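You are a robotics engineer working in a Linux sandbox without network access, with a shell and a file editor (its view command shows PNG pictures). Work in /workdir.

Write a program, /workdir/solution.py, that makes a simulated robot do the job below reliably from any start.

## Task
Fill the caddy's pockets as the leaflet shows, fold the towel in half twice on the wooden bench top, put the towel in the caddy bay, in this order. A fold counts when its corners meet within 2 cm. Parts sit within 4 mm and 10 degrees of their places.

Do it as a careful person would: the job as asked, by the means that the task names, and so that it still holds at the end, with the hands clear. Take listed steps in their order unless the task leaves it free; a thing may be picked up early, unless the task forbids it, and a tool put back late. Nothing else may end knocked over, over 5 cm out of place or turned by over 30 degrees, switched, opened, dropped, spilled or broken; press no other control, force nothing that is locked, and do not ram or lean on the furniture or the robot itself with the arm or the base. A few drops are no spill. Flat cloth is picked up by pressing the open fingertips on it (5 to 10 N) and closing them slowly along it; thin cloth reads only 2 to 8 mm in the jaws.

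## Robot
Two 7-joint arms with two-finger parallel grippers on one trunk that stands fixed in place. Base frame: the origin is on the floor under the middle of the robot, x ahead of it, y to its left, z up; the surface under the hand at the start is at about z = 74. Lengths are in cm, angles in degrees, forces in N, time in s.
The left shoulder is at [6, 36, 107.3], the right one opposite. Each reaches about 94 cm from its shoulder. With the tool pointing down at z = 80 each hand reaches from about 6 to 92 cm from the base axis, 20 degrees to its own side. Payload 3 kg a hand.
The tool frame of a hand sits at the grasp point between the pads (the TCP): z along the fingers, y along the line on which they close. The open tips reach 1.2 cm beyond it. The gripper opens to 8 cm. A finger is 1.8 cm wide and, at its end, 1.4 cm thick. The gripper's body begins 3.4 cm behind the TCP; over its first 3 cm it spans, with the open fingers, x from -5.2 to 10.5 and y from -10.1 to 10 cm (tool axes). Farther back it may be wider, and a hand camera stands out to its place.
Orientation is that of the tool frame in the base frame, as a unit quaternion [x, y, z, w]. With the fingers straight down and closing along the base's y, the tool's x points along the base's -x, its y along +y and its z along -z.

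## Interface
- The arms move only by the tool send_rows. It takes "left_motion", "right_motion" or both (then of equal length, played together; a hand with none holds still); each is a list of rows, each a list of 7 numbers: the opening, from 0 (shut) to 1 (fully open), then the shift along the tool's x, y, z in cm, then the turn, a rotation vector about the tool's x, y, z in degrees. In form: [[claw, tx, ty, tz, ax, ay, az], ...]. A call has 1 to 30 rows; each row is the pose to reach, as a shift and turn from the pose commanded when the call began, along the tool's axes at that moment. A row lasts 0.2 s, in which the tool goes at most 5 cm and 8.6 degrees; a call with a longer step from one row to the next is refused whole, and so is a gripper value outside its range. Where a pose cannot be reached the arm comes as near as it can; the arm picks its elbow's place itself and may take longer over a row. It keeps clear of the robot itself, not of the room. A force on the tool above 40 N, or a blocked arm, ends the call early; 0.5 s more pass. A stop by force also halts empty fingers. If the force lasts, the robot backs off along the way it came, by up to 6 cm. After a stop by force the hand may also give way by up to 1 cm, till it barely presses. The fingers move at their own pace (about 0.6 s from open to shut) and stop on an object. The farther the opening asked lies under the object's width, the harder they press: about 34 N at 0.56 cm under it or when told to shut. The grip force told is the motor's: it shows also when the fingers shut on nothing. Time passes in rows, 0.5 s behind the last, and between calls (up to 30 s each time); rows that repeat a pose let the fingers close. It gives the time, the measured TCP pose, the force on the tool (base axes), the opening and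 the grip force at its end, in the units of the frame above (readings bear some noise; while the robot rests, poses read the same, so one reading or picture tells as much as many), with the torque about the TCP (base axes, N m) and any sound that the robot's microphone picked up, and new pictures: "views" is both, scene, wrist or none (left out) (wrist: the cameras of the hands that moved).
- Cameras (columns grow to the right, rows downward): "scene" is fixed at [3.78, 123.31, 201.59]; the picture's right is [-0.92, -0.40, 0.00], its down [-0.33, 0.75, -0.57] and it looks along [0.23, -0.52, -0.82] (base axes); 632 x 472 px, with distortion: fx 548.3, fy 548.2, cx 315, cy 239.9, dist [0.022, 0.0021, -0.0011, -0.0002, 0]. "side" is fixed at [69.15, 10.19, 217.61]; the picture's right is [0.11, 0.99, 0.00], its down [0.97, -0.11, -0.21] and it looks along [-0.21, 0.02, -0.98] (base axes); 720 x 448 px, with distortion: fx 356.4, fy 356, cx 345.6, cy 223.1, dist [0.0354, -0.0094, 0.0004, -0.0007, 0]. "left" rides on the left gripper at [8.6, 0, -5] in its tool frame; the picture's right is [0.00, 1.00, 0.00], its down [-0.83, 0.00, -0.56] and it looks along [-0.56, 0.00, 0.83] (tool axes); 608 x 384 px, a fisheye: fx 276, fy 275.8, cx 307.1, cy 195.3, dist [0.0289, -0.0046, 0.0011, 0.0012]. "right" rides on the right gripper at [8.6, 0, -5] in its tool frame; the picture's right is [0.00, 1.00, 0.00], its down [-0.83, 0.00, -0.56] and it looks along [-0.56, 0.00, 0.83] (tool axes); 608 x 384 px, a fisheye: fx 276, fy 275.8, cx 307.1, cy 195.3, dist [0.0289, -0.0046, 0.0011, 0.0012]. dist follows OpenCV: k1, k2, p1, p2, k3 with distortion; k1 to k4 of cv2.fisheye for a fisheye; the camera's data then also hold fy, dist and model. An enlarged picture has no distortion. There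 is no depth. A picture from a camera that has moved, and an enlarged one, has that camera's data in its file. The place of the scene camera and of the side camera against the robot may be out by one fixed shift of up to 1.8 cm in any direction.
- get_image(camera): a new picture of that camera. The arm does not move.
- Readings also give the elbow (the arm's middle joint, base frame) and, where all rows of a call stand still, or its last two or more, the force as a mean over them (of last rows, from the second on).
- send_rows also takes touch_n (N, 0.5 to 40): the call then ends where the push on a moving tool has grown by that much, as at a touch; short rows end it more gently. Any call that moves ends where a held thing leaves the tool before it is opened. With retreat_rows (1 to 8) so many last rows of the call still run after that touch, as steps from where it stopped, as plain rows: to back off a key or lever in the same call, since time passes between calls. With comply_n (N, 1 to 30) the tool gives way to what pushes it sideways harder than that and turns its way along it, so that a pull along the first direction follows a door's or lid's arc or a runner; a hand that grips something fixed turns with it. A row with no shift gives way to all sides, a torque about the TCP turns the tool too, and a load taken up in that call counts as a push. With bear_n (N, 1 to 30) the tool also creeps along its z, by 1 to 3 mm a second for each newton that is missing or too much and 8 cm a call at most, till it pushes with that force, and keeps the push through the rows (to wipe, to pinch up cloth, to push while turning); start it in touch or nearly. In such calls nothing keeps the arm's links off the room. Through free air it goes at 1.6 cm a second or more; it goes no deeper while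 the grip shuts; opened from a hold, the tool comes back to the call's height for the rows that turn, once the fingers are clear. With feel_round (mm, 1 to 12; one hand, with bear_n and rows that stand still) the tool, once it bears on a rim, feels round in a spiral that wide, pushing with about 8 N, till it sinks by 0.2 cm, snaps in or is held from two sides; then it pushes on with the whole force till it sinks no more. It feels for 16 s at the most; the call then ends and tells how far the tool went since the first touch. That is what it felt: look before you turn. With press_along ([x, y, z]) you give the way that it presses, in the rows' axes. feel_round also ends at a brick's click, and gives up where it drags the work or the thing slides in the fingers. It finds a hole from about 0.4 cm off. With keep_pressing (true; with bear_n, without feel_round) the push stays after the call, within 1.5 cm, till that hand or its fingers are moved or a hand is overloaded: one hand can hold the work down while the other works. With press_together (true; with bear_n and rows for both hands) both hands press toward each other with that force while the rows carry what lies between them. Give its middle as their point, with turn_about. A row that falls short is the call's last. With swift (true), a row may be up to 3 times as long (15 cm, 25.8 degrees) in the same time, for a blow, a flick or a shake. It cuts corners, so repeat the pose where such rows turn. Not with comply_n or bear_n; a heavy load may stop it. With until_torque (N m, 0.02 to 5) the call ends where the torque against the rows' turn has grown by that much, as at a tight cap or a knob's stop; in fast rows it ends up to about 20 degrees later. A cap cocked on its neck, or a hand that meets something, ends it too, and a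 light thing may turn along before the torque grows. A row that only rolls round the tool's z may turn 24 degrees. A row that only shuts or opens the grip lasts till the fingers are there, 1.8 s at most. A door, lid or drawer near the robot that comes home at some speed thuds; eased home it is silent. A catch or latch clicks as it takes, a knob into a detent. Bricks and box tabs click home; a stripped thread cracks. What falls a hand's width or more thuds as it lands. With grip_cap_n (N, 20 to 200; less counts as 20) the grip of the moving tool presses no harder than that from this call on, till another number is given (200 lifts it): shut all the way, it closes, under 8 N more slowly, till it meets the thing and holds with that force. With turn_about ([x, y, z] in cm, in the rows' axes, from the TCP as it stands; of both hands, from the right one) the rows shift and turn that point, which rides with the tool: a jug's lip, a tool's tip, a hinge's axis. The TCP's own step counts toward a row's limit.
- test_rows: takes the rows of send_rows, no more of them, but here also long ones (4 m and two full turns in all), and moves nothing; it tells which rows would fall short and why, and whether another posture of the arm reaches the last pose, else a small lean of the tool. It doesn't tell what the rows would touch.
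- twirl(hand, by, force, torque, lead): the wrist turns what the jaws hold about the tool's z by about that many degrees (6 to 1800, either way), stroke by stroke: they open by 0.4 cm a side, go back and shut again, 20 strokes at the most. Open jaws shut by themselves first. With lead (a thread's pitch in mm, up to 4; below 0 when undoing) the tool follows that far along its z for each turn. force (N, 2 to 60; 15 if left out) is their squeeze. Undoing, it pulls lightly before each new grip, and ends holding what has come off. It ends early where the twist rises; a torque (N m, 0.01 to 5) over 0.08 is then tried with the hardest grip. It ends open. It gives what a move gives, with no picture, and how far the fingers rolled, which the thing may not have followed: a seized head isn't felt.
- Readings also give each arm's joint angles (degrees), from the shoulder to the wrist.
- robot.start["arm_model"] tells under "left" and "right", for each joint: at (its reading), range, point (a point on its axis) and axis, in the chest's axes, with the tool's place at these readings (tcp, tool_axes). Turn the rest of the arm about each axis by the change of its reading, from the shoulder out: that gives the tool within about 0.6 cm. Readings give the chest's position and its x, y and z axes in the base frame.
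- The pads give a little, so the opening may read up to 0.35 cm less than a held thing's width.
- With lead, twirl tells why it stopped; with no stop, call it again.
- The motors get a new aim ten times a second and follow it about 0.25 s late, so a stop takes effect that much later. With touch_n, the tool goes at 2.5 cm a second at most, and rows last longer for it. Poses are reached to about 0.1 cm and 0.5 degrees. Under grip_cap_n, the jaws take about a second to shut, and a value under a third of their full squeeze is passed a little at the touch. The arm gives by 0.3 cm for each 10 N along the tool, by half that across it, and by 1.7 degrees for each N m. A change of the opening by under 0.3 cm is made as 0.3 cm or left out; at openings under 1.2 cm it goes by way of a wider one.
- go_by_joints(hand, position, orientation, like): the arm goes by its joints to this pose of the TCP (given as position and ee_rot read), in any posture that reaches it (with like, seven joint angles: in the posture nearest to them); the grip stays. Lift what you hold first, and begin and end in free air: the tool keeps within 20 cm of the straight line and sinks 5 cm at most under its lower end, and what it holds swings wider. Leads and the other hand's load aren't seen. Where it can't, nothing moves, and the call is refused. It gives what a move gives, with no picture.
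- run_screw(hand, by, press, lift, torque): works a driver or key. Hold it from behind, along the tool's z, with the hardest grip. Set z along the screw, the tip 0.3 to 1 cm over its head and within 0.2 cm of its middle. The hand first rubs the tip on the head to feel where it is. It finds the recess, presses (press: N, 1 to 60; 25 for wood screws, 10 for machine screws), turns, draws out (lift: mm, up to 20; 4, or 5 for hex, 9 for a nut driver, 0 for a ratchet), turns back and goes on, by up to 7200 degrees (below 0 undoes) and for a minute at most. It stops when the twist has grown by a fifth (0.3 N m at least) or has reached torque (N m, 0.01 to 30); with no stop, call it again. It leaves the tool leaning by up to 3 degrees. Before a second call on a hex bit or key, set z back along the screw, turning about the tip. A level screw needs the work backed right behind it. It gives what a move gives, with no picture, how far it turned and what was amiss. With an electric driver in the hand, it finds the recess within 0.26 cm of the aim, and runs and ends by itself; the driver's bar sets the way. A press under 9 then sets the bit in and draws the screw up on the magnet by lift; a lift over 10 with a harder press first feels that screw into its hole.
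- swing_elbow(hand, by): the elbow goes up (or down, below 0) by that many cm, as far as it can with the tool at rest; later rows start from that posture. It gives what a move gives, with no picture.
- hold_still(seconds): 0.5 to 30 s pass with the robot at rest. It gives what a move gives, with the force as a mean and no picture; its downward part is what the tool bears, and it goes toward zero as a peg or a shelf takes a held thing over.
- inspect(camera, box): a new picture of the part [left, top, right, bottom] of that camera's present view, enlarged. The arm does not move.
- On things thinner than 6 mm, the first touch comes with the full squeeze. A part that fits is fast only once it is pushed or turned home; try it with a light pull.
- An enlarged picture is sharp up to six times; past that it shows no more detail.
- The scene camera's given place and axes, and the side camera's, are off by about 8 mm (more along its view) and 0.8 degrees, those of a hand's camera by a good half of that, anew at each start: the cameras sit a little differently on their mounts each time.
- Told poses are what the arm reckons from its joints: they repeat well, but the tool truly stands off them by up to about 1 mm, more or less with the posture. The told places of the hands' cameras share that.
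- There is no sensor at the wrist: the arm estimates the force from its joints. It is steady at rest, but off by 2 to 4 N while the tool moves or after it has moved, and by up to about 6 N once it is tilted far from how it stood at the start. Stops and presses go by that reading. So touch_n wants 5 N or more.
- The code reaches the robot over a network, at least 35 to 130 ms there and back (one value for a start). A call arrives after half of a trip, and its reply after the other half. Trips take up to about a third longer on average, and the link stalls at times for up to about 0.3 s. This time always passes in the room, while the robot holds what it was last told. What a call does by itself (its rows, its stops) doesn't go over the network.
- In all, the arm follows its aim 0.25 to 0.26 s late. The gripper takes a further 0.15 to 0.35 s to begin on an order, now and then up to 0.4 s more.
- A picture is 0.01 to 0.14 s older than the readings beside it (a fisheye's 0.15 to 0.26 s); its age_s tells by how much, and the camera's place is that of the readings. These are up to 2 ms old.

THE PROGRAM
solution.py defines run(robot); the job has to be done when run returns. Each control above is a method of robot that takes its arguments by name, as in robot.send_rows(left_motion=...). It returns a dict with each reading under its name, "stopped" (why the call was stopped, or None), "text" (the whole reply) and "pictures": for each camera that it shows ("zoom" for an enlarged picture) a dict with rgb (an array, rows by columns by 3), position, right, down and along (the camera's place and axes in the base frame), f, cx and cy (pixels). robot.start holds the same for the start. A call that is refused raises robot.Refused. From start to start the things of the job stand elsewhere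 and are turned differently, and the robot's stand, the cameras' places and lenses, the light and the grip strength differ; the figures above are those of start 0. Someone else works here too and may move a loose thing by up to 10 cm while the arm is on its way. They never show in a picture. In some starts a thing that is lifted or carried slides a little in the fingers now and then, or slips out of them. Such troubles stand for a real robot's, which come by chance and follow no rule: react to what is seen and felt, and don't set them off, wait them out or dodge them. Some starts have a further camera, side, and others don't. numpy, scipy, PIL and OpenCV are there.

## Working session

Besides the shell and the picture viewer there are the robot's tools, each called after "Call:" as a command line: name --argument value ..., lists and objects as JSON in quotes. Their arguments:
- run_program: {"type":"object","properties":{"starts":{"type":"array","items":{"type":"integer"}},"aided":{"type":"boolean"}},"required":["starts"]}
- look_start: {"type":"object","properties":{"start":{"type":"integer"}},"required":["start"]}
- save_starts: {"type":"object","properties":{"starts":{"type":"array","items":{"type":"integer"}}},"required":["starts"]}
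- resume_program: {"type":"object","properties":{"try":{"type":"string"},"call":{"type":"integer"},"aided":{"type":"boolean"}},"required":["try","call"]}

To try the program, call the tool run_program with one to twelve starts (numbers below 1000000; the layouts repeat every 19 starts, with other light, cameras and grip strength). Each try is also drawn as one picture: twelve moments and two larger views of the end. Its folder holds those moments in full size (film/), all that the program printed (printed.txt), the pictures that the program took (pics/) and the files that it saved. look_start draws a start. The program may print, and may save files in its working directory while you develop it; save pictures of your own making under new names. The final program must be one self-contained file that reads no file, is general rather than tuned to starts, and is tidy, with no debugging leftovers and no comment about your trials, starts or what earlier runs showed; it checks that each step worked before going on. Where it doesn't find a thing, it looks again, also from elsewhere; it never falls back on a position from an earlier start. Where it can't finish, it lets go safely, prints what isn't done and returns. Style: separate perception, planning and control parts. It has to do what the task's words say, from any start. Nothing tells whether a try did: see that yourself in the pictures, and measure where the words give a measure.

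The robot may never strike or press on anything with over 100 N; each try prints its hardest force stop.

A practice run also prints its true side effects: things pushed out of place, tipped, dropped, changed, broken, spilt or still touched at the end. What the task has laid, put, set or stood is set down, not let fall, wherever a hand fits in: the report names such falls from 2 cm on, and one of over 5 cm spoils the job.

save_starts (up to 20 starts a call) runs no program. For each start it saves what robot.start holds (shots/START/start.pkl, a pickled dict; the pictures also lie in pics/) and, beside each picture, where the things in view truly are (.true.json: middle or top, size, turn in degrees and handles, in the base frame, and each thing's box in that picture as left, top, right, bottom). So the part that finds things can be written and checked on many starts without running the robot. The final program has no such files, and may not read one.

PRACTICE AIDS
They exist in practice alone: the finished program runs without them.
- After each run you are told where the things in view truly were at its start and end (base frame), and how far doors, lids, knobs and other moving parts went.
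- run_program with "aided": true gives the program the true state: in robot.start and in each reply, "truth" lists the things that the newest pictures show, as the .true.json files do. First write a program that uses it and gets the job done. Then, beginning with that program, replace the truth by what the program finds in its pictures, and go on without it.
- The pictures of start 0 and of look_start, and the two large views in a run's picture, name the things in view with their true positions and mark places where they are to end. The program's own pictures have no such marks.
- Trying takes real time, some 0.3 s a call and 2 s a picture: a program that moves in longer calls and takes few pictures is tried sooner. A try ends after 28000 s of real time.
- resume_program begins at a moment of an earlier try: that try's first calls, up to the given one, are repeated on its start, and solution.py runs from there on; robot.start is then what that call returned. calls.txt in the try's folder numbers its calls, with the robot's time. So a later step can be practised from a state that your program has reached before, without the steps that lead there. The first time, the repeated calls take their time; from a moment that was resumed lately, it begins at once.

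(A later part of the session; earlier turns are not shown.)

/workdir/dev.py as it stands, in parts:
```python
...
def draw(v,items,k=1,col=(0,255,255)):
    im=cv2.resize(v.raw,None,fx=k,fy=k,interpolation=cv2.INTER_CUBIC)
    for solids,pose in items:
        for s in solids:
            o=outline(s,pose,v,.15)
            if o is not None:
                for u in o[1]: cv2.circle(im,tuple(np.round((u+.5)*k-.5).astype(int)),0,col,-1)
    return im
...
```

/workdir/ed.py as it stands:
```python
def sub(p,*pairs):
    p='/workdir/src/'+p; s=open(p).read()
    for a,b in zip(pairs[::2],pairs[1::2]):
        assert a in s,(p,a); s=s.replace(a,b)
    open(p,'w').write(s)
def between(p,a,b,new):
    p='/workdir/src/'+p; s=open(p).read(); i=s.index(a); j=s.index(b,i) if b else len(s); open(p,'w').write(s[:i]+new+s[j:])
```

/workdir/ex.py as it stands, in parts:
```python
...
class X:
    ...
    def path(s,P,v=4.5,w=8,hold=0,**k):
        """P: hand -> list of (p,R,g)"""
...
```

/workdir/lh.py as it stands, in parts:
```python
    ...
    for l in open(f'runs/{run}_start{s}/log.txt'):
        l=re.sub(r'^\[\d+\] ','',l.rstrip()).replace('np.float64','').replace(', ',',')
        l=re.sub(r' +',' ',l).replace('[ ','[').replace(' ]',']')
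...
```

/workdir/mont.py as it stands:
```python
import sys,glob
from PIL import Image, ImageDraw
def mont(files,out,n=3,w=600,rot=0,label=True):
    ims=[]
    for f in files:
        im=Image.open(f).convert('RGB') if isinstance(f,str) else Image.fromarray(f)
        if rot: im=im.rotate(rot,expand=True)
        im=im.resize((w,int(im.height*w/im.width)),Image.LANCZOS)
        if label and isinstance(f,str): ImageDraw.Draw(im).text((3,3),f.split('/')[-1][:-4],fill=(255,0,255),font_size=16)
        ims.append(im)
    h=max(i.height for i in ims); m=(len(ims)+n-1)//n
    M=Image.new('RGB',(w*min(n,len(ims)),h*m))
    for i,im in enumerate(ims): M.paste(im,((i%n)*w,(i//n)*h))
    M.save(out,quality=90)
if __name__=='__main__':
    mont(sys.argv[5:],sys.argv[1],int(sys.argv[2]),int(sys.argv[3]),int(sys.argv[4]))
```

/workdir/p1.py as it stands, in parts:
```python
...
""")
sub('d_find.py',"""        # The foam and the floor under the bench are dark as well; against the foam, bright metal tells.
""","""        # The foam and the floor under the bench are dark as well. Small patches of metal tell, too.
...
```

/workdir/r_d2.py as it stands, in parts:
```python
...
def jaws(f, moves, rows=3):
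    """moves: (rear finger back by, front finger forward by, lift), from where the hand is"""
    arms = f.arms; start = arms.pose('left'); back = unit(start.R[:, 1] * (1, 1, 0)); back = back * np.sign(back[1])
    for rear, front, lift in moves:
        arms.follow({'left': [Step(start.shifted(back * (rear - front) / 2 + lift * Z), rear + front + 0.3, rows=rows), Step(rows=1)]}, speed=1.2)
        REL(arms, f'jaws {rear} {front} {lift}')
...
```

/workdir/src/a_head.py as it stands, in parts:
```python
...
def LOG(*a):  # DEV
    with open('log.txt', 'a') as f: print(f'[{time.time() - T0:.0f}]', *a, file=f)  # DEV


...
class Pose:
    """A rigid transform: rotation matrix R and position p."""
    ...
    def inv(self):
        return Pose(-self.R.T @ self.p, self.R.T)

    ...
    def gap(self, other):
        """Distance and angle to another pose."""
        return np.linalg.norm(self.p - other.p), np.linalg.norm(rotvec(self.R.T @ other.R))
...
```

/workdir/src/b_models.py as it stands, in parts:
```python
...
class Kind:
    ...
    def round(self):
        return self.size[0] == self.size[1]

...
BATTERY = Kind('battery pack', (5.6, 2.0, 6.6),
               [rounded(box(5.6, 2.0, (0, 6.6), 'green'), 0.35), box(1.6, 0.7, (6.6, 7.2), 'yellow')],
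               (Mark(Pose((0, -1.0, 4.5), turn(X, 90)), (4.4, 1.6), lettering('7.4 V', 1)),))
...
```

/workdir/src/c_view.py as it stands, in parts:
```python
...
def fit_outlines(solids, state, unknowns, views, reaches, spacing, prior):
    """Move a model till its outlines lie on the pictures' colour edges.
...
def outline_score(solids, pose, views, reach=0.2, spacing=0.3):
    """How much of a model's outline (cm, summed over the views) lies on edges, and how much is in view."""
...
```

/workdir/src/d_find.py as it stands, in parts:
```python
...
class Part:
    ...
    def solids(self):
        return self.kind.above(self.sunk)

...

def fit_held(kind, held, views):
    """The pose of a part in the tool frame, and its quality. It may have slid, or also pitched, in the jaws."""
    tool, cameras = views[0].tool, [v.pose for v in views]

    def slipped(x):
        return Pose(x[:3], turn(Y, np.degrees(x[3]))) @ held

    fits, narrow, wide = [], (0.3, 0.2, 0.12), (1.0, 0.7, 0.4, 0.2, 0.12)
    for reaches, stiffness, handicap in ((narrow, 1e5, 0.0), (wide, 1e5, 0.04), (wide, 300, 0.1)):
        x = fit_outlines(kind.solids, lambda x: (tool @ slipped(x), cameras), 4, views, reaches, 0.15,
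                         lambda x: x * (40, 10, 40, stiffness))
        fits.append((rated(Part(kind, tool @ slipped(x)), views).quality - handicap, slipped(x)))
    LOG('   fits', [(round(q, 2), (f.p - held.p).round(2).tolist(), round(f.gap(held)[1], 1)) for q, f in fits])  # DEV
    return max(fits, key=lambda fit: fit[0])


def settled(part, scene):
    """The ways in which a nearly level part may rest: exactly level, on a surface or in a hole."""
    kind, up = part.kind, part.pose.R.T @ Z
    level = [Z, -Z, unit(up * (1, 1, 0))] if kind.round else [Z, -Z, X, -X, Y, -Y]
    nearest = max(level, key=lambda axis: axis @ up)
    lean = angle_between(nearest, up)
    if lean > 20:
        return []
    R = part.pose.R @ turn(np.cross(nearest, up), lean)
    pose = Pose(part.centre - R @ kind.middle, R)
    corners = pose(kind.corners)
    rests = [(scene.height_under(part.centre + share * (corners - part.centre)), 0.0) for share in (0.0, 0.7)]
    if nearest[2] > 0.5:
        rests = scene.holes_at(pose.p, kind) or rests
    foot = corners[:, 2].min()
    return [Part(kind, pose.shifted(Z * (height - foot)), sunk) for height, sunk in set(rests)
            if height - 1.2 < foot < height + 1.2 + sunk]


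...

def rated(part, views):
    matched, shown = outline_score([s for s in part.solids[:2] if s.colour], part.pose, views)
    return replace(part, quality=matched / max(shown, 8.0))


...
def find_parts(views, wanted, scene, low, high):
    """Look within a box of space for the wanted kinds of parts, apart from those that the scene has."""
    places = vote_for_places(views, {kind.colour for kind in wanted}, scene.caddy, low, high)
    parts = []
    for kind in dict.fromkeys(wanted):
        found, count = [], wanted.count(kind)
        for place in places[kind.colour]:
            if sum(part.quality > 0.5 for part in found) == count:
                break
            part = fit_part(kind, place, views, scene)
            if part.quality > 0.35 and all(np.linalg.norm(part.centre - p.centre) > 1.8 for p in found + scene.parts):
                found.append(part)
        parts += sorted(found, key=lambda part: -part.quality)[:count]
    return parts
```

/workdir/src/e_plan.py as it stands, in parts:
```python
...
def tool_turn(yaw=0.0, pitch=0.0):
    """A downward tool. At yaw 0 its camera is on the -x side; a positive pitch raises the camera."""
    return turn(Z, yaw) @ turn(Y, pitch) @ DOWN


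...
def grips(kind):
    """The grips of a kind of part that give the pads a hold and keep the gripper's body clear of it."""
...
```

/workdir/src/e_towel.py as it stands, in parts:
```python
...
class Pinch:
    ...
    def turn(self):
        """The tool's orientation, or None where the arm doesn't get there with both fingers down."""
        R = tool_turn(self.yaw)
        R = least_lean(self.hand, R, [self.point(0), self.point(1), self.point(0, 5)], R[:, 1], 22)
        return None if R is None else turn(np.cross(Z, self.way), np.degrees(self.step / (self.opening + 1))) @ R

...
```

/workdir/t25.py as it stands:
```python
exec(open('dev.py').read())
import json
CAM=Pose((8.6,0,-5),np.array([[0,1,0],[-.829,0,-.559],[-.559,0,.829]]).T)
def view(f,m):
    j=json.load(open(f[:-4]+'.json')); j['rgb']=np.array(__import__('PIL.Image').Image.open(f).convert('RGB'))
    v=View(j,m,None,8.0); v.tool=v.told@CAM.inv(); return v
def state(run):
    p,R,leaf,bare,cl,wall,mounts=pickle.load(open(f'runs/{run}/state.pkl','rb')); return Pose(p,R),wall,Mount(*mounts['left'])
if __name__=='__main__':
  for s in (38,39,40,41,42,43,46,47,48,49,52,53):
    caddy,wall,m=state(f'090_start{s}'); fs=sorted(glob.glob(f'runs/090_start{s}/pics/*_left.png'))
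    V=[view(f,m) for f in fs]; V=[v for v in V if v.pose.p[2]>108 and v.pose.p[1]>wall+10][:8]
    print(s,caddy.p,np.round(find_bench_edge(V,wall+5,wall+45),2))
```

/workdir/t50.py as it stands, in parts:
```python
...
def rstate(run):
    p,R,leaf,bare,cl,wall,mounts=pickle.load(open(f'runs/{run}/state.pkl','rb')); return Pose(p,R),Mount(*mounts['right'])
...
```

```bash
cd /workdir && cat src/e_plan.py | sed -n 150,316p
```

```text
    top, backs = kind.size[2], (0.0, 0.35, 0.65)
    for spin in [0] if kind.round else [0, 90, 180, 270]:
        sides = (0.0,) if kind.round or spin % 180 else (0.0, -1.2, 1.2)
        for pitch in (-110, -100, -90, -30, -20, -10, 0, 10, 20, 30, 50, 58, 66, 74, 90):
            R, steep = tool_turn(spin, pitch), abs(pitch) > 40
            heights = np.arange(top - 0.2, top / 2 - 0.3, -0.35) if steep else top - vec(0.1, 0.4, 0.7, 1.1, 1.6)
            for height, back, side in itertools.product(heights, backs if steep else [0], sides if pitch == 0 else [0]):
                cost = 0.8 * max(0.8 - (top - height), 0) + 0.8 * back + abs(side) + 0.05 * (height - top / 2)
                yield Pose(height * Z + R @ (side, 0, -back), R), cost + 0.3 * (spin % 180 > 0)
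        for roll, back, side in itertools.product((-90, 90), backs, sides):     # by its top and its foot
            R = turn(Z, spin) @ turn(X, roll)
            yield Pose(kind.corners[:, 2].max() / 2 * Z + R @ (side, 0, -back), R), 2.0 + 0.8 * back + abs(side)


@functools.lru_cache(maxsize=None)
def grips(kind):
    """The grips of a kind of part that give the pads a hold and keep the gripper's body clear of it."""
    found = []
    for frame, cost in grip_frames(kind):
        local, contact = frame.inv()(part_points(kind)), pad_contact(kind, frame)
        if contact > 0.9 and not any(((local > low - 0.3) & (local < high + 0.3)).all(1).any()
                                     for low, high in hand_boxes(OPEN)[6:]):
            found.append(Grip(frame, round(np.ptp(local[:, 1]), 2), cost + 2.0 * max(1.7 - contact, 0)))
    return found


@dataclass(eq=False)
class Stop:
    """A place where the hand takes or leaves a part."""
    tool: Pose
    part: Pose
    opening: float
    cost: float


@dataclass(eq=False)
class Move:
    part: Part
    grip: Grip
    take: Stop
    leave: Stop
    pocket: tuple = None    # None: the part is only set aside


def way_in(tool):
    """The direction from which open jaws come in: from above, square to the line on which they close."""
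    return unit(Z - tool.R[:, 1] * tool.R[2, 1])


class MovePlanner:
    """Chooses how to take a part and where to leave it. reachable(pose) tells whether the arm gets there."""

    def __init__(self, hand, scene, reachable):
        self.hand, self.scene, self.reachable = hand, scene, reachable

    def _posture_cost(self, tool, most_lean):
        lean = angle_between(tool.R[:, 2], -Z)
        if lean > most_lean or abs(tool.R[2, 1]) > 0.35:
            return np.inf
        strain = wrist_strain(self.hand, tool)
        cramped = max(tool.R[:, 2] @ unit((tool.p - SHOULDERS[self.hand]) * (1, 1, 0)) - 0.35, 0)
        return np.inf if strain > 1 else 0.6 * strain ** 4 + min(lean, 30) / 25 + max(lean - 58, 0) / 20 + 5 * cramped

    def _room(self, tool, opening, relief):
        backs = (0, 2, 4) if abs(tool.R[2, 1]) > 0.04 else (0,)
        return min(relief.clearance(tool(hand_points(opening)) + back * way_in(tool)) for back in backs)

    @staticmethod
    def _spun(kind, pose):
        """The poses that look the same as a given one."""
        if not kind.round:
            return [pose]
        up = pose.R.T @ Z
        first = heading(up) if np.hypot(*up[:2]) > 0.05 else -heading(pose.R[:, 0])
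        return [pose @ Pose(R=turn(Z, first + spin)) for spin in range(0, 360, 15)]

    def takes(self, part, grip, relief):
        stops = []
        for pose in self._spun(part.kind, part.pose):
            tool = pose @ grip.frame
            cost = self._posture_cost(tool, 42)
            if cost < np.inf:
                room, opening = max((min(self._room(tool, grip.width + 2 * gap, relief), gap), grip.width + 2 * gap)
                                    for gap in np.minimum((0.3, 0.5, 0.9), (OPEN - grip.width) / 2))
                if room > 0.11:
                    stops.append(Stop(tool, pose, opening, cost + 0.35 / room))
        return sorted(stops, key=lambda stop: stop.cost)

    def leaves(self, grip, targets, relief, most_lean):
        stops, opening = [], grip.width + 0.7
        for pose, extra in targets:
            tool = pose @ grip.frame
            cost = self._posture_cost(tool, most_lean) + extra
            cost += 0.4 * (pose.p[2] > TABLE + 0.3) * max(tool.R[:, 0] @ self.scene.caddy.R[:, 0], 0)     # to see empty pockets
            if cost < np.inf:
                rooms = [(self._room(tool.shifted(drop * Z), opening, relief), drop) for drop in (0, 0.2, 0.4, 0.7)]
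                rooms = [(0.3 / room + 2.5 * drop, drop) for room, drop in rooms if room > 0.11]
                if rooms:
                    stops.append(Stop(tool.shifted(min(rooms)[1] * Z), pose, opening, cost + min(rooms)[0]))
        return sorted(stops, key=lambda stop: stop.cost)

    def free_spots(self, near, relief):
        """A few bare places on the benches with room around them, not far from a point, with their costs."""
        fine = int(0.5 / relief.STEP)
        room = ndimage.distance_transform_edt(relief.heights[::fine, ::fine] < TABLE + 0.3) / 2
        firm = ndimage.distance_transform_edt(self.scene.bare & (GROUND[..., 0] > BENCH_EDGE)) / 2
        cost = np.linalg.norm(GROUND - near, axis=-1) / 25 + np.maximum(12 - room, 0) / 3
        cost[(room < 5) | (firm < 4.5) | (abs(GROUND[..., 0] - 50) > 12)] = np.inf
        cost[GROUND[..., 1] > self.scene.caddy.p[1]] = np.inf
        spots = []
        while len(spots) < 2 and cost.min() < np.inf:
            spots.append((GROUND.reshape(-1, 3)[cost.argmin()], cost.min()))
            cost[np.linalg.norm(GROUND - spots[-1][0], axis=-1) < 7] = np.inf
        return spots

    def resting_places(self, part, attitudes, relief):
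        """Poses on free spots, with their costs, in some attitudes turned about the vertical."""
        kind, targets = part.kind, []
        for (spot, cost), attitude, yaw in itertools.product(self.free_spots(part.centre, relief), attitudes,
                                                             range(0, 360, 20)):
            R = turn(Z, yaw) @ attitude
            pose = Pose(spot - R @ kind.middle * (1, 1, 0) - Z * (kind.corners @ R[2]).min(), R)
            # The next grip is easiest with the top, or else the long side, pointing away from the caddy.
            pointer = R[:, 2] if abs(R[2, 2]) < 0.5 else None if kind.round else R[:, 0]
            targets.append((pose, cost + (0 if pointer is None else (wrap(heading(pointer) + 90) / 110) ** 4)))
        return targets

    def destinations(self, part, pocket, relief):
        """Where a part may go, best first: home, or on a free spot upright, lying, or tilted as it is."""
        if pocket and part.tilt < 25:
            yield pocket, [(pose, 0.0) for pose in self._spun(part.kind, self.scene.goal(pocket))], 22
        yield None, self.resting_places(part, [np.eye(3)], relief), 78
        lying = [turn(Y, 90), turn(Y, -90)] + [turn(X, 90), turn(X, -90)] * (not part.kind.round)
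        yield None, self.resting_places(part, lying, relief), 78
        yield None, self.resting_places(part, [part.pose.R], relief), 78

    def move_part(self, part, pocket):
        """The cheapest move of a part to its pocket or, failing that, to a free spot; or None."""
        relief = Relief(self.scene, without=[part])
        takes = [(grip, self.takes(part, grip, relief)) for grip in grips(part.kind)]
        for home, targets, most_lean in self.destinations(part, pocket, relief):
            moves = [Move(part, grip, take, leave, home) for grip, stops in takes if stops
                     for leave in self.leaves(grip, targets, relief, most_lean)[:12] for take in stops[:8]]
            for move in sorted(moves, key=lambda move: move.grip.cost + move.take.cost + move.leave.cost):
                if self.reachable(move.take.tool) and self.reachable(move.leave.tool):
                    LOG('plan', part.kind.name, 'HOME' if home else 'ASIDE', f'grip {move.grip.cost:.2f} take {move.take.cost:.2f} leave {move.leave.cost:.2f}', move.grip.frame, 'w', move.grip.width, 'open', round(move.take.opening, 2), '\n    take', move.take.tool, 'leave', move.leave.tool, 'drop', round((move.leave.tool.p - move.leave.part(move.grip.frame.p))[2], 2))  # DEV
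                    return move
        return None

    def next_move(self, part, pocket):
        """A move of a part toward its pocket, or of a neighbour that stands in the way; or None."""
        move = self.move_part(part, pocket)
        for other in sorted(self.scene.parts, key=lambda other: np.linalg.norm(other.centre - part.centre))[1:]:
            if not move and not self.scene.is_home(other) and np.linalg.norm(other.centre - part.centre) < 14:
                move = self.move_part(other, None)
        return move

    def revised(self, move, grip, tool):
        """A move that is under way, planned anew for the grip as it has turned out; or None."""
        relief = Relief(self.scene, without=[move.part])
        for home, targets, most_lean in self.destinations(move.part, move.pocket, relief):
            stops = self.leaves(grip, targets, relief, most_lean + 5)
            for stop in sorted(stops, key=lambda stop: stop.cost + turn_between(self.hand, tool, stop.tool) / 30
                               + np.linalg.norm(tool.p - stop.tool.p) / 5):
                if self.reachable(stop.tool):
                    return replace(move, grip=grip, leave=stop, pocket=home)
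        return None
```

```bash
cd /workdir && sed -n 8,66p runs/103_start1081/log.txt | cut -c1-200 | sed 's/np.float64//g' | grep -v "^    [a-z].* q0"; grep -n "fits" runs/103_start*/log.txt runs/101_start*/log.txt | sed 's/np.float64//g' | awk -F'[(),]' '{ if ($3+0<0.33) print }' | cut -c1-220 | head -30
```

```text
[127] plan battery pack HOME grip 0.39 take 0.41 leave 0.27 <[0. 0. 5.] yaw -90.0 z [ 0.  0. -1.]> w 5.6 open 7.4 
    take <[ 57.92 -13.2   80.1 ] yaw -179.5 z [-0.  0. -1.]> leave <[62.81 -0.9  79.6 ] yaw 180.0 z [ 0. -0. -1.]> drop 0.0
[137] hover [-0.03 -0.05  0.  ] turn 1.1 q0.89 | err [-0.11 -0.05  0.  ] T0.0/0 y-0.6
[146] gripped 5.57 of 5.6 off [ 0.04  0.02 -0.03] [0.7  1.12 1.31]
[150]    49.3 stopped in row 4 (right hand): the held thing left the tool; the commanded pose is now the measured one r [62.55 -1.51 83.04] F[0.2 1.1 0.5] w0.0 [[0.66, 0.28]]
[150] FAILED battery pack
[193] survey <[50.46  9.28 74.  ] yaw 0.5 z [0. 0. 1.]> mount [ 0.14 -0.08  0.19 -0.02  0.01 -0.  ] 
[220] examined battery pack [59.42 -7.6  78.14] T18 q0.86 <[59.45 -8.64 75.01] yaw -75.9 z [-0.01  0.32  0.95]> moved [0.07 1.05] | err [-0.08 -0.01 -0.07] T18.4/19 y1.1
[225] plan battery pack HOME grip 0.09 take 1.13 leave 0.23 <[0. 0. 5.] yaw -0.0 z [-0.  0. -1.]> w 2.0 open 3.8 
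    take <[59.41 -7.06 79.76] yaw -75.9 z [ 0.01 -0.32 -0.95]> leave <[62.93 -0.62 79.6 ] yaw -89.5 z [-0.  0. -1.]> drop 0.0
[236] hover [ 0.01 -0.01  0.  ] turn 0.3 q0.96 | err [-0.07 -0.01 -0.07] T18.4/19 y0.7
[243] gripped 1.99 of 2.0 off [-0.06 -0.03 -0.06] [1.47 0.3  0.94]
[252]    fits [((0.14), [0.0, 0.04, -0.0], (0.0)), ((0.1), [-0.0, 0.04, 0.0], (0.0)), ((0.04), [-0.0, 0.04, 0.0], (0.0))]
[252] held [ 0.    0.04 -0.  ] pitch 0.0 q0.14 w1.96 | err [-0.07  1.73  1.74] T0.7/6 y0.3
[252] caddy [-0.12 -0.1   0.  ] 0.83 q0.75
[254]    SHORT [[0.98, 0.49]] [<[62.88 -0.64 82.3 ] yaw -89.2 z [-0.  0. -1.]>] , -0.701, 0.001, -0.004] | right_wrist_force: [-3.1, 3.6, 20.5] | right_moment: [-0.49, 0.25, -0.06] | right_width: 1.96
[259]    fits [((0.09), [0.01, 0.01, -0.0], (0.0)), ((0.06), [0.0, 0.15, -0.0], (0.0)), ((0.0), [0.0, 0.15, -0.0], (0.0))]
[259] held [ 0.01  0.01 -0.  ] pitch 0.0 q0.09 w1.96 | err [-0.04  2.21  1.36] T0.5/7 y-0.0
[259] caddy [0.08 0.   0.  ] 0.51 q0.78
[265]    107.5 stopped in row 4 (right hand): the force on the tool changed by as much as was asked; the commanded pose now l r [62.9  -0.67 80.61] F[1.8 1.1 0.6] w1.96 [[1.01, 0.19]]
[271] FEEL battery pack depth 1.01 went [ 0.    0.02 -0.02] []
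[271] seat short 0.99 [-0.01  0.06  0.99] [0.14 0.87 6.08]
[278]    fits [((0.0), [0.0, 0.0, 0.0], (0.0)), ((0.11), [0.01, 0.43, -0.0], (0.0)), ((0.05), [0.01, 0.43, -0.0], (0.0))]
[278] held [ 0.01  0.43 -0.  ] pitch 0.0 q0.11 w1.96 | err [-0.42  3.02  0.1 ] T0.2/34 y-0.6
[278] caddy [-0.03 -0.02  0.  ] 0.60 q0.25
[287]    115.0 stopped in row 3 (right hand): the force on the tool changed by as much as was asked; the commanded pose now l r [61.79 -3.39 82.08] F[ 1.3 -0.3 -1.2] w1.96 [[2.48, 0.41]]
[301]    121.2 stopped in row 3 (right hand): it sank and bears again, or is held from two sides; the commanded pose is now t r [61.63 -2.96 81.39] F[1.78 2.34 5.8 ] w1.96 [[0.83, 2.07]]
[301] FEEL battery pack depth 2.48 went [-0.16  0.43 -0.69] ['stopped in row 3 (right hand): it sank and bears again, or is held from two sides; the commanded pose is now the measured one']
[301] seat short 1.79 [-0.17  0.5   1.79] [1.78 2.34 5.8 ]
[308]    fits [((0.0), [0.0, 0.0, 0.0], (0.0)), ((0.12), [0.01, 0.41, -0.0], (0.0)), ((0.06), [0.01, 0.41, -0.0], (0.0))]
[308] held [ 0.01  0.41 -0.  ] pitch 0.0 q0.12 w1.96 | err [-0.29  3.03 -0.03] T0.1/34 y0.2
[309] caddy [-0.09 -0.24  0.  ] -3.04 q0.44
[314]    124.9 stopped in row 3 (right hand): the force on the tool changed by as much as was asked; the commanded pose now l r [61.73 -3.64 81.86] F[1.  1.4 1.5] w1.96 [[2.26, 0.31]]
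[345]    136.8 stopped in row 3 (right hand): it sank and bears again, or is held from two sides; the commanded pose is now t r [61.65 -3.29 80.25] F[1.45 3.47 6.56] w1.96 [[1.65, 7.17]]
[345] FEEL battery pack depth 2.26 went [-0.08  0.35 -1.61] ['stopped in row 3 (right hand): it sank and bears again, or is held from two sides; the commanded pose is now the measured one']
[345] seat short 0.65 [-0.01  0.46  0.65] [1.45 3.47 6.56]
[352] placed battery pack [ 0.09 -0.13  0.  ] q0.43 | err [ 0.02  0.92 -0.5 ] T0.0/63 y1.7
[358] plan cell HOME grip 0.09 take 0.39 leave 0.25 <[0.  0.  5.3] yaw 180.0 z [ 0.  0. -1.]> w 2.08 open 3.88 
    take <[ 46.93 -11.95  80.4 ] yaw -150.0 z [-0. -0. -1.]> leave <[56.98 -1.68 79.9 ] yaw -165.0 z [ 0.  0. -1.]> drop 0.0
[365] hover [-0.09 -0.77  0.  ] turn 6.0 q0.97 | err [-0.16 -0.02 -0.06] T0.0/0 y-110.8
[365] FAILED cell
[405] survey <[50.28  5.54 74.  ] yaw -7.1 z [0. 0. 1.]> mount [ 0.14 -0.08  0.19 -0.02  0.01 -0.  ] 
[411] plan cell HOME grip 0.09 take 0.39 leave 0.25 <[0.  0.  5.3] yaw 180.0 z [ 0.  0. -1.]> w 2.08 open 3.88 
    take <[ 46.85 -12.59  80.4 ] yaw -150.0 z [-0.  0. -1.]> leave <[56.93 -3.4  79.9 ] yaw -165.0 z [ 0.  0. -1.]> drop 0.0
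runs/103_start1066/log.txt:78:[448]    fits [((0.32), [-0.14, -0.23, -0.11], (0.0)), ((0.28), [-0.14, -0.23, -0.11], (0.0)), ((0.23), [-0.15, -0.23, -0.11], (0.1))]
runs/103_start1075/log.txt:179:[1241]    fits [((0.15), [-0.05, -0.05, -0.11], (0.0)), ((0.11), [-0.05, -0.05, -0.1], (0.0)), ((0.05), [-0.06, -0.05, -0.1], (0.2))]
runs/103_start1075/log.txt:182:[1248]    fits [((0.07), [-0.02, -0.08, -0.03], (0.0)), ((0.03), [-0.02, -0.08, -0.03], (0.0)), ((-0.03), [-0.02, -0.08, -0.03], (0.1))]
runs/103_start1075/log.txt:191:[1284]    fits [((0.18), [-0.0, -0.01, -0.0], (0.0)), ((0.14), [-0.0, -0.01, -0.0], (0.0)), ((0.08), [-0.0, -0.01, -0.0], (0.0))]
runs/103_start1075/log.txt:194:[1291]    fits [((0.18), [-0.02, -0.07, -0.03], (0.0)), ((0.14), [-0.02, -0.06, -0.03], (0.0)), ((0.08), [-0.02, -0.07, -0.03], (0.0))]
runs/103_start1081/log.txt:28:[252]    fits [((0.14), [0.0, 0.04, -0.0], (0.0)), ((0.1), [-0.0, 0.04, 0.0], (0.0)), ((0.04), [-0.0, 0.04, 0.0], (0.0))]
runs/103_start1081/log.txt:32:[259]    fits [((0.09), [0.01, 0.01, -0.0], (0.0)), ((0.06), [0.0, 0.15, -0.0], (0.0)), ((0.0), [0.0, 0.15, -0.0], (0.0))]
runs/103_start1081/log.txt:38:[278]    fits [((0.0), [0.0, 0.0, 0.0], (0.0)), ((0.11), [0.01, 0.43, -0.0], (0.0)), ((0.05), [0.01, 0.43, -0.0], (0.0))]
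runs/103_start1081/log.txt:45:[308]    fits [((0.0), [0.0, 0.0, 0.0], (0.0)), ((0.12), [0.01, 0.41, -0.0], (0.0)), ((0.06), [0.01, 0.41, -0.0], (0.0))]
runs/103_start1081/log.txt:122:[800]    fits [((0.04), [0.0, 0.05, 0.0], (0.0)), ((0.01), [0.0, 0.04, 0.0], (0.0)), ((-0.04), [0.0, -0.17, 0.0], (0.0))]
runs/103_start1081/log.txt:193:[1256]    fits [((0.22), [0.06, 0.01, 0.09], (0.0)), ((0.28), [0.03, -0.67, 0.02], (0.0)), ((0.22), [0.03, -0.67, 0.02], (0.0))]
runs/103_start1081/log.txt:196:[1262]    fits [((0.18), [0.0, 0.01, 0.01], (0.0)), ((0.14), [0.0, 0.01, 0.01], (0.0)), ((0.08), [-0.0, 0.01, 0.01], (0.0))]
runs/103_start1081/log.txt:227:[1402]    fits [((0.18), [-0.01, 0.07, -0.0], (0.0)), ((0.14), [-0.02, 0.05, -0.0], (0.0)), ((0.08), [-0.02, 0.06, -0.0], (0.0))]
runs/103_start1081/log.txt:235:[1450]    fits [((0.15), [-0.01, 0.02, 0.0], (0.0)), ((0.11), [-0.01, -0.01, 0.0], (0.0)), ((0.05), [-0.01, -0.02, 0.0], (0.0))]
runs/103_start1081/log.txt:244:[1504]    fits [((0.17), [-0.01, 0.05, -0.0], (0.0)), ((0.14), [-0.01, 0.04, -0.01], (0.0)), ((0.08), [-0.02, 0.04, -0.0], (0.0))]
runs/103_start1081/log.txt:263:[1621]    fits [((0.18), [-0.01, -0.03, 0.0], (0.0)), ((0.15), [-0.02, -0.03, -0.0], (0.0)), ((0.09), [-0.02, -0.04, -0.01], (0.0))]
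runs/103_start1081/log.txt:271:[1674]    fits [((0.19), [-0.01, -0.08, 0.0], (0.0)), ((0.15), [-0.01, -0.09, 0.0], (0.0)), ((0.09), [-0.01, -0.09, 0.0], (0.0))]
runs/103_start1081/log.txt:316:[1970]    fits [((0.32), [-0.08, -0.0, -0.07], (0.0)), ((0.29), [-0.08, -0.0, -0.08], (0.0)), ((0.23), [-0.08, -0.0, -0.08], (0.0))]
runs/103_start1081/log.txt:500:[3113]    fits [((0.04), [0.0, 0.15, -0.0], (0.0)), ((0.1), [-0.02, -0.48, -0.02], (0.0)), ((0.04), [-0.02, -0.48, -0.02], (0.0))]
runs/103_start1081/log.txt:508:[3169]    fits [((0.06), [-0.0, -0.05, -0.01], (0.0)), ((0.06), [-0.0, -0.3, 0.0], (0.0)), ((0.0), [-0.0, -0.3, -0.0], (0.0))]
runs/103_start1081/log.txt:516:[3235]    fits [((0.14), [-0.01, -0.01, 0.0], (0.0)), ((0.1), [-0.0, -0.0, 0.0], (0.0)), ((0.04), [-0.0, -0.0, -0.0], (0.0))]
runs/103_start1081/log.txt:544:[3405]    fits [((0.05), [0.0, 0.0, 0.0], (0.0)), ((0.1), [-0.01, -0.44, -0.0], (0.0)), ((0.04), [-0.0, -0.45, -0.0], (0.0))]
runs/103_start1081/log.txt:552:[3465]    fits [((0.04), [0.01, 0.02, 0.04], (0.0)), ((0.01), [0.0, -0.07, 0.0], (0.0)), ((-0.05), [0.0, -0.07, 0.0], (0.0))]
runs/103_start1081/log.txt:559:[3539]    fits [((0.27), [0.07, 0.0, 0.13], (0.0)), ((0.23), [0.07, 0.03, 0.13], (0.0)), ((0.16), [0.05, 0.03, 0.13], (0.3))]
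runs/103_start1081/log.txt:622:[3927]    fits [((0.15), [-0.01, -0.21, -0.01], (0.0)), ((0.1), [-0.01, -0.38, -0.02], (0.0)), ((0.04), [-0.01, -0.38, -0.02], (0.0))]
runs/103_start1081/log.txt:650:[4087]    fits [((0.13), [-0.04, 0.25, -0.03], (0.0)), ((0.24), [-0.15, -0.09, -0.14], (0.0)), ((0.17), [-0.16, -0.09, -0.14], (0.1))]
runs/103_start1081/log.txt:658:[4138]    fits [((0.05), [0.01, 0.11, 0.01], (0.0)), ((0.13), [-0.04, -0.44, -0.05], (0.0)), ((0.07), [-0.04, -0.46, -0.05], (0.0))]
runs/101_start77/log.txt:170:[972]    fits [((0.31), [-0.01, -0.09, 0.0], (0.0)), ((0.27), [-0.01, -0.09, 0.0], (0.0)), ((0.22), [-0.02, -0.09, 0.0], (0.1))]
runs/101_start80/log.txt:52:[334]    fits [((0.32), [-0.04, -0.1, -0.04], (0.0)), ((0.28), [-0.04, -0.1, -0.04], (0.0)), ((0.21), [-0.04, -0.1, -0.04], (0.1))]
runs/101_start82/log.txt:52:[260]    fits [((0.14), [-0.0, 0.06, -0.02], (0.0)), ((0.18), [0.02, -0.22, 0.12], (0.0)), ((0.12), [0.02, -0.22, 0.12], (0.1))]
```

```bash
cd /workdir && sed -n 50,58p runs/101_start82/log.txt | cut -c1-160 | sed 's/np.float64//g'; sed -n 116,126p runs/103_start1081/log.txt | cut -c1-160 | sed 's/np.float64//g'; ls runs/103_start1081/pics | grep zoom.png | sort -n | head -12; cat > t57.py <<'EOF'
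exec(open('t50.py').read())
run='103_start1081'
zs=sorted(glob.glob(f'runs/{run}/pics/*_zoom.png'),key=lambda f:int(os.path.basename(f).split('_')[0]))
fs=[]
for z in zs[:4]+zs[8:10]:
    n=int(os.path.basename(z).split('_')[0]); fs+=[f'runs/{run}/pics/{n-1:03d}_right.png']
print(' '.join(fs))
EOF
python mont.py v/m.png 3 500 0 $(python t57.py)
```

```text
[237] hover [ 0.36 -0.01  0.  ] turn 3.6 q0.30 | err [ 0.27 -0.01 -0.  ] T90.0/90 y-0.8
[243] gripped 3.53 of 3.6 off [-0.    0.01 -0.06] [ 0.78  0.26 -1.18]
[260]    fits [((0.14), [-0.0, 0.06, -0.02], (0.0)), ((0.18), [0.02, -0.22, 0.12], (0.0)), ((0.12), [0.02, -0.
[260] held [ 0.02 -0.22  0.12] pitch -0.0 q0.18 w3.5 | err [ 0.05 -0.2   0.01] T0.2/0 y101.9
[289] examined motor [ 61.96 -29.51  76.6 ] T0 q0.38 <[ 61.96 -29.51  74.  ] yaw 33.5 z [0. 0. 1.]> moved [0.04 6.49] | err [-0.04 -0.01  0.  ] T0.0/0 y95.5
[289] FAILED motor
[329] survey <[50.42  9.13 74.  ] yaw 0.3 z [0. 0. 1.]> mount [-0.21 -0.4   1.02 -0.01  0.01 -0.  ] 
    battery pack [62.89 -0.76 77.9 ] T0 y-90 q0.72 home 
    cell [58.16 -2.64 78.05] T0 y-94 q0.63 home 
    cell [ 43.15 -28.75  75.04] T90 y-107 q0.79 
[768] examined cell [ 43.06 -28.72  75.04] T90 q0.94 <[ 46.36 -29.75  75.04] yaw -107.3 z [-0.95  0.3  -0.  ]> moved [0.09 6.54] | err [-0.13 -0.02 -0.06] T90.0
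[774] plan cell ASIDE grip 0.58 take 1.34 leave 2.46 <[0.62 0.   4.78] yaw 180.0 z [-0.96  0.   -0.28]> w 2.08 open 3.88 
    take <[ 41.79 -28.33  75.66] yaw 162.7 z [ 0.26 -0.08 -0.96]> leave <[ 41.59 -33.79  78.78] yaw -160.0 z [-0.9  -0.33 -0.28]> drop 0.0
[779] hover [0.06 0.11 0.  ] turn 0.4 q0.86 | err [-0.07  0.08 -0.06] T90.0/90 y0.1
[787] gripped 1.99 of 2.08 off [-0.01 -0.08 -0.02] [0.33 0.37 0.98]
[800]    fits [((0.04), [0.0, 0.05, 0.0], (0.0)), ((0.01), [0.0, 0.04, 0.0], (0.0)), ((-0.04), [0.0, -0.17, 0.
[800] held [0.   0.05 0.  ] pitch 0.0 q0.04 w1.99 | err [0.52 0.35 0.85] T0.1/18 y128.1
[803]    387.6 stopped in row 2 (right hand): the force on the tool changed by as much as was asked; the commanded pose now l r [ 41.57 -33.85  79.8 ] F[-0.1 -1
[827] examined cell [ 42.59 -33.44  75.03] T90 q0.96 <[ 39.25 -34.32  75.03] yaw 104.8 z [0.97 0.25 0.  ]> moved [ 2.06 98.83] | err [-0.12  0.16 -0.07] T90.0/9
[839] plan cell ASIDE grip 0.58 take 1.82 leave 2.29 <[0.62 0.   4.78] yaw 180.0 z [-0.96  0.   -0.28]> w 2.08 open 3.88 
056_zoom.png
059_zoom.png
066_zoom.png
074_zoom.png
106_zoom.png
109_zoom.png
133_zoom.png
174_zoom.png
223_zoom.png
246_zoom.png
302_zoom.png
323_zoom.png
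```

View /workdir/v/m.png

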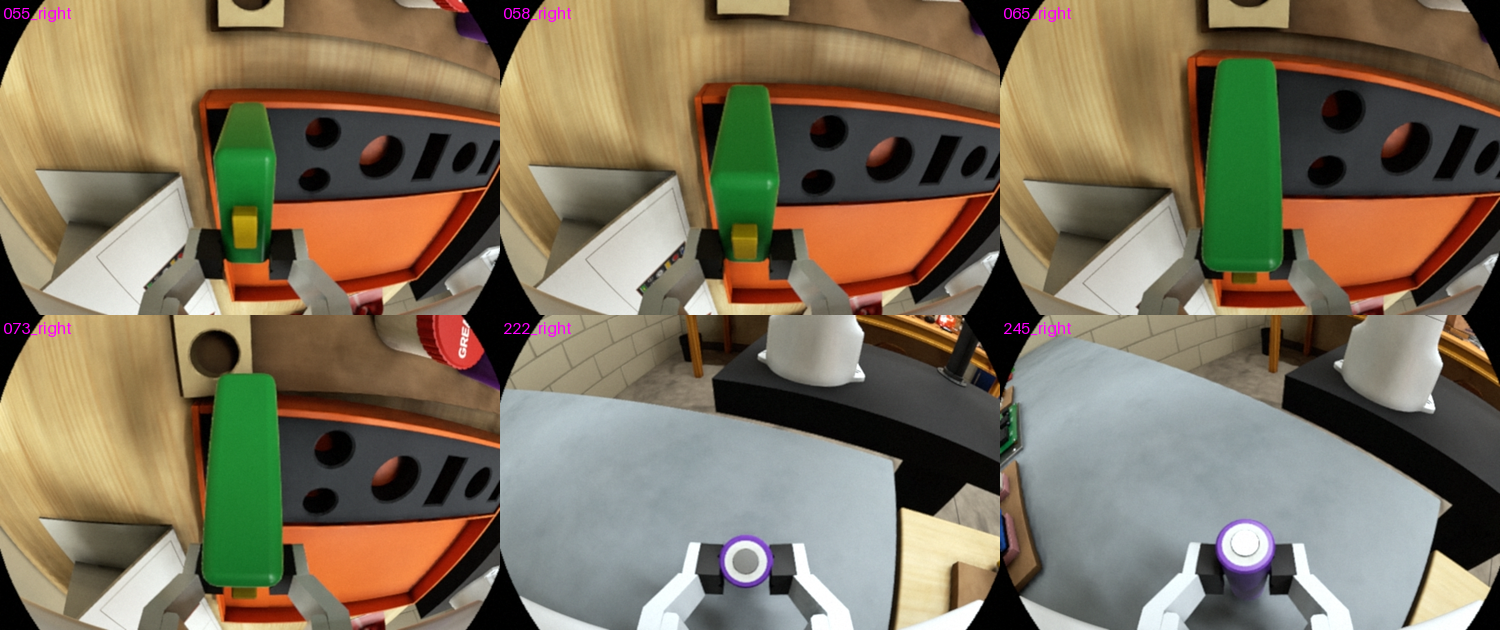

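```bash
cd /workdir && cat > p2.py <<'EOF'
from ed import *
between('d_find.py','def fit_held(','def settled(','''def fit_in_jaws(kind, held, view, reaches, stiffness):
    """Fit a part that may slide and pitch between the pads: its quality, and its pose in the tool frame."""
    def slipped(x):
        return Pose(x[:3], turn(Y, np.degrees(x[3]))) @ held

    x = fit_outlines(kind.solids, lambda x: (view.tool @ slipped(x), [view.pose]), 4, [view], reaches, 0.15,
                     lambda x: x * stiffness)
    return rated(Part(kind, view.tool @ slipped(x)), [view]).quality, slipped(x)


def fit_held(kind, held, view):
    """The quality and pose of a part in the jaws, near a given pose. The least change that explains the view is taken."""
    fits, narrow, wide = [], (0.3, 0.2, 0.12), (1.0, 0.7, 0.4, 0.2, 0.12)
    for reaches, stiffness, handicap in ((narrow, 1e5, 0.0), (wide, 1e5, 0.04), (wide, 300, 0.1)):
        quality, pose = fit_in_jaws(kind, held, view, reaches, (40, 10, 40, stiffness))
        fits.append((quality - handicap, pose))
    LOG('   fits', [(round(float(q), 2), (f.p - held.p).round(2).tolist(), round(float(f.gap(held)[1]), 1)) for q, f in fits])  # DEV
    return max(fits, key=lambda fit: fit[0])


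def find_held(kind, held, view):
    """The pose of a part that has slid or pitched far in the jaws."""
    starts = [Pose((x, 0, z), turn(Y, pitch)) @ held
              for x, z, pitch in itertools.product((-2.4, -1.2, 0, 1.2, 2.4), (-1.2, 0, 1.2, 2.4), range(-45, 46, 15))]
    starts.sort(key=lambda pose: -rated(Part(kind, view.tool @ pose), [view], 0.5).quality)
    fits = [fit_in_jaws(kind, pose, view, (1.0, 0.7, 0.4, 0.25, 0.15), (2, 10, 2, 10)) for pose in starts[:12]]
    return max(fits, key=lambda fit: fit[0] - fit[1].gap(held)[1] / 300)[1]


''')
sub('d_find.py','''def rated(part, views):
    matched, shown = outline_score([s for s in part.solids[:2] if s.colour], part.pose, views)''','''def rated(part, views, reach=0.2):
    matched, shown = outline_score([s for s in part.solids[:2] if s.colour], part.pose, views, reach)''',
'''            if part.quality > 0.35 and all(np.linalg.norm(part.centre - p.centre) > 1.8 for p in found + scene.parts):
''','''            new = all(np.linalg.norm(part.centre - other.centre) > 1.8 for other in found + scene.parts)
            if part.quality > 0.35 and new and (part.centre > low).all() and (part.centre < high).all():
''')
EOF
python p2.py; cat > t57.py <<'EOF'
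exec(open('t50.py').read())
run='103_start1081'; caddy,m=rstate(run)
L=[]
for n,kind,held,w in [(k,BATTERY,Pose((0,0,5),tool_turn(0)@turn(Z,0)),1.96) for k in (55,58,65,73)]:
    v=view(f'runs/{run}/pics/{n:03d}_right.png',m); v.opening=w; v.maps={}
    g=[g for g in grips(kind) if abs(g.width-2)<.05 and abs(g.frame.p[2]-5)<.01 and abs(g.frame.R[2,2]+1)<.01 and abs(g.frame.p[0])<.01][0]; held=g.frame.inv()
    t=time.time(); f=find_held(kind,held,v); q=rated(Part(kind,v.tool@f),[v]).quality
    print(n,round(q,2),f(kind.middle)-held(kind.middle),f.gap(held),round(time.time()-t,1)); L.append(draw(v,[(kind.solids,v.tool@f)]))
cv2.imwrite('v/m.png',np.hstack([l[:,150:460] for l in L])[...,::-1])
EOF
python t57.py
```

```text
55 0.94 [ 1.73 -0.02  2.1 ] (np.float64(2.4740149040578827), np.float64(6.665432555261382)) 0.3
58 0.95 [ 2.37 -0.01  1.6 ] (np.float64(3.185478721223966), np.float64(6.9438247651902785)) 0.3
65 0.89 [ 3.25 -0.04  0.23] (np.float64(5.1482885889253955), np.float64(34.82295915081459)) 0.3
73 0.89 [ 3.26 -0.03  0.23] (np.float64(5.157121397843618), np.float64(34.7692270496194)) 0.3
```

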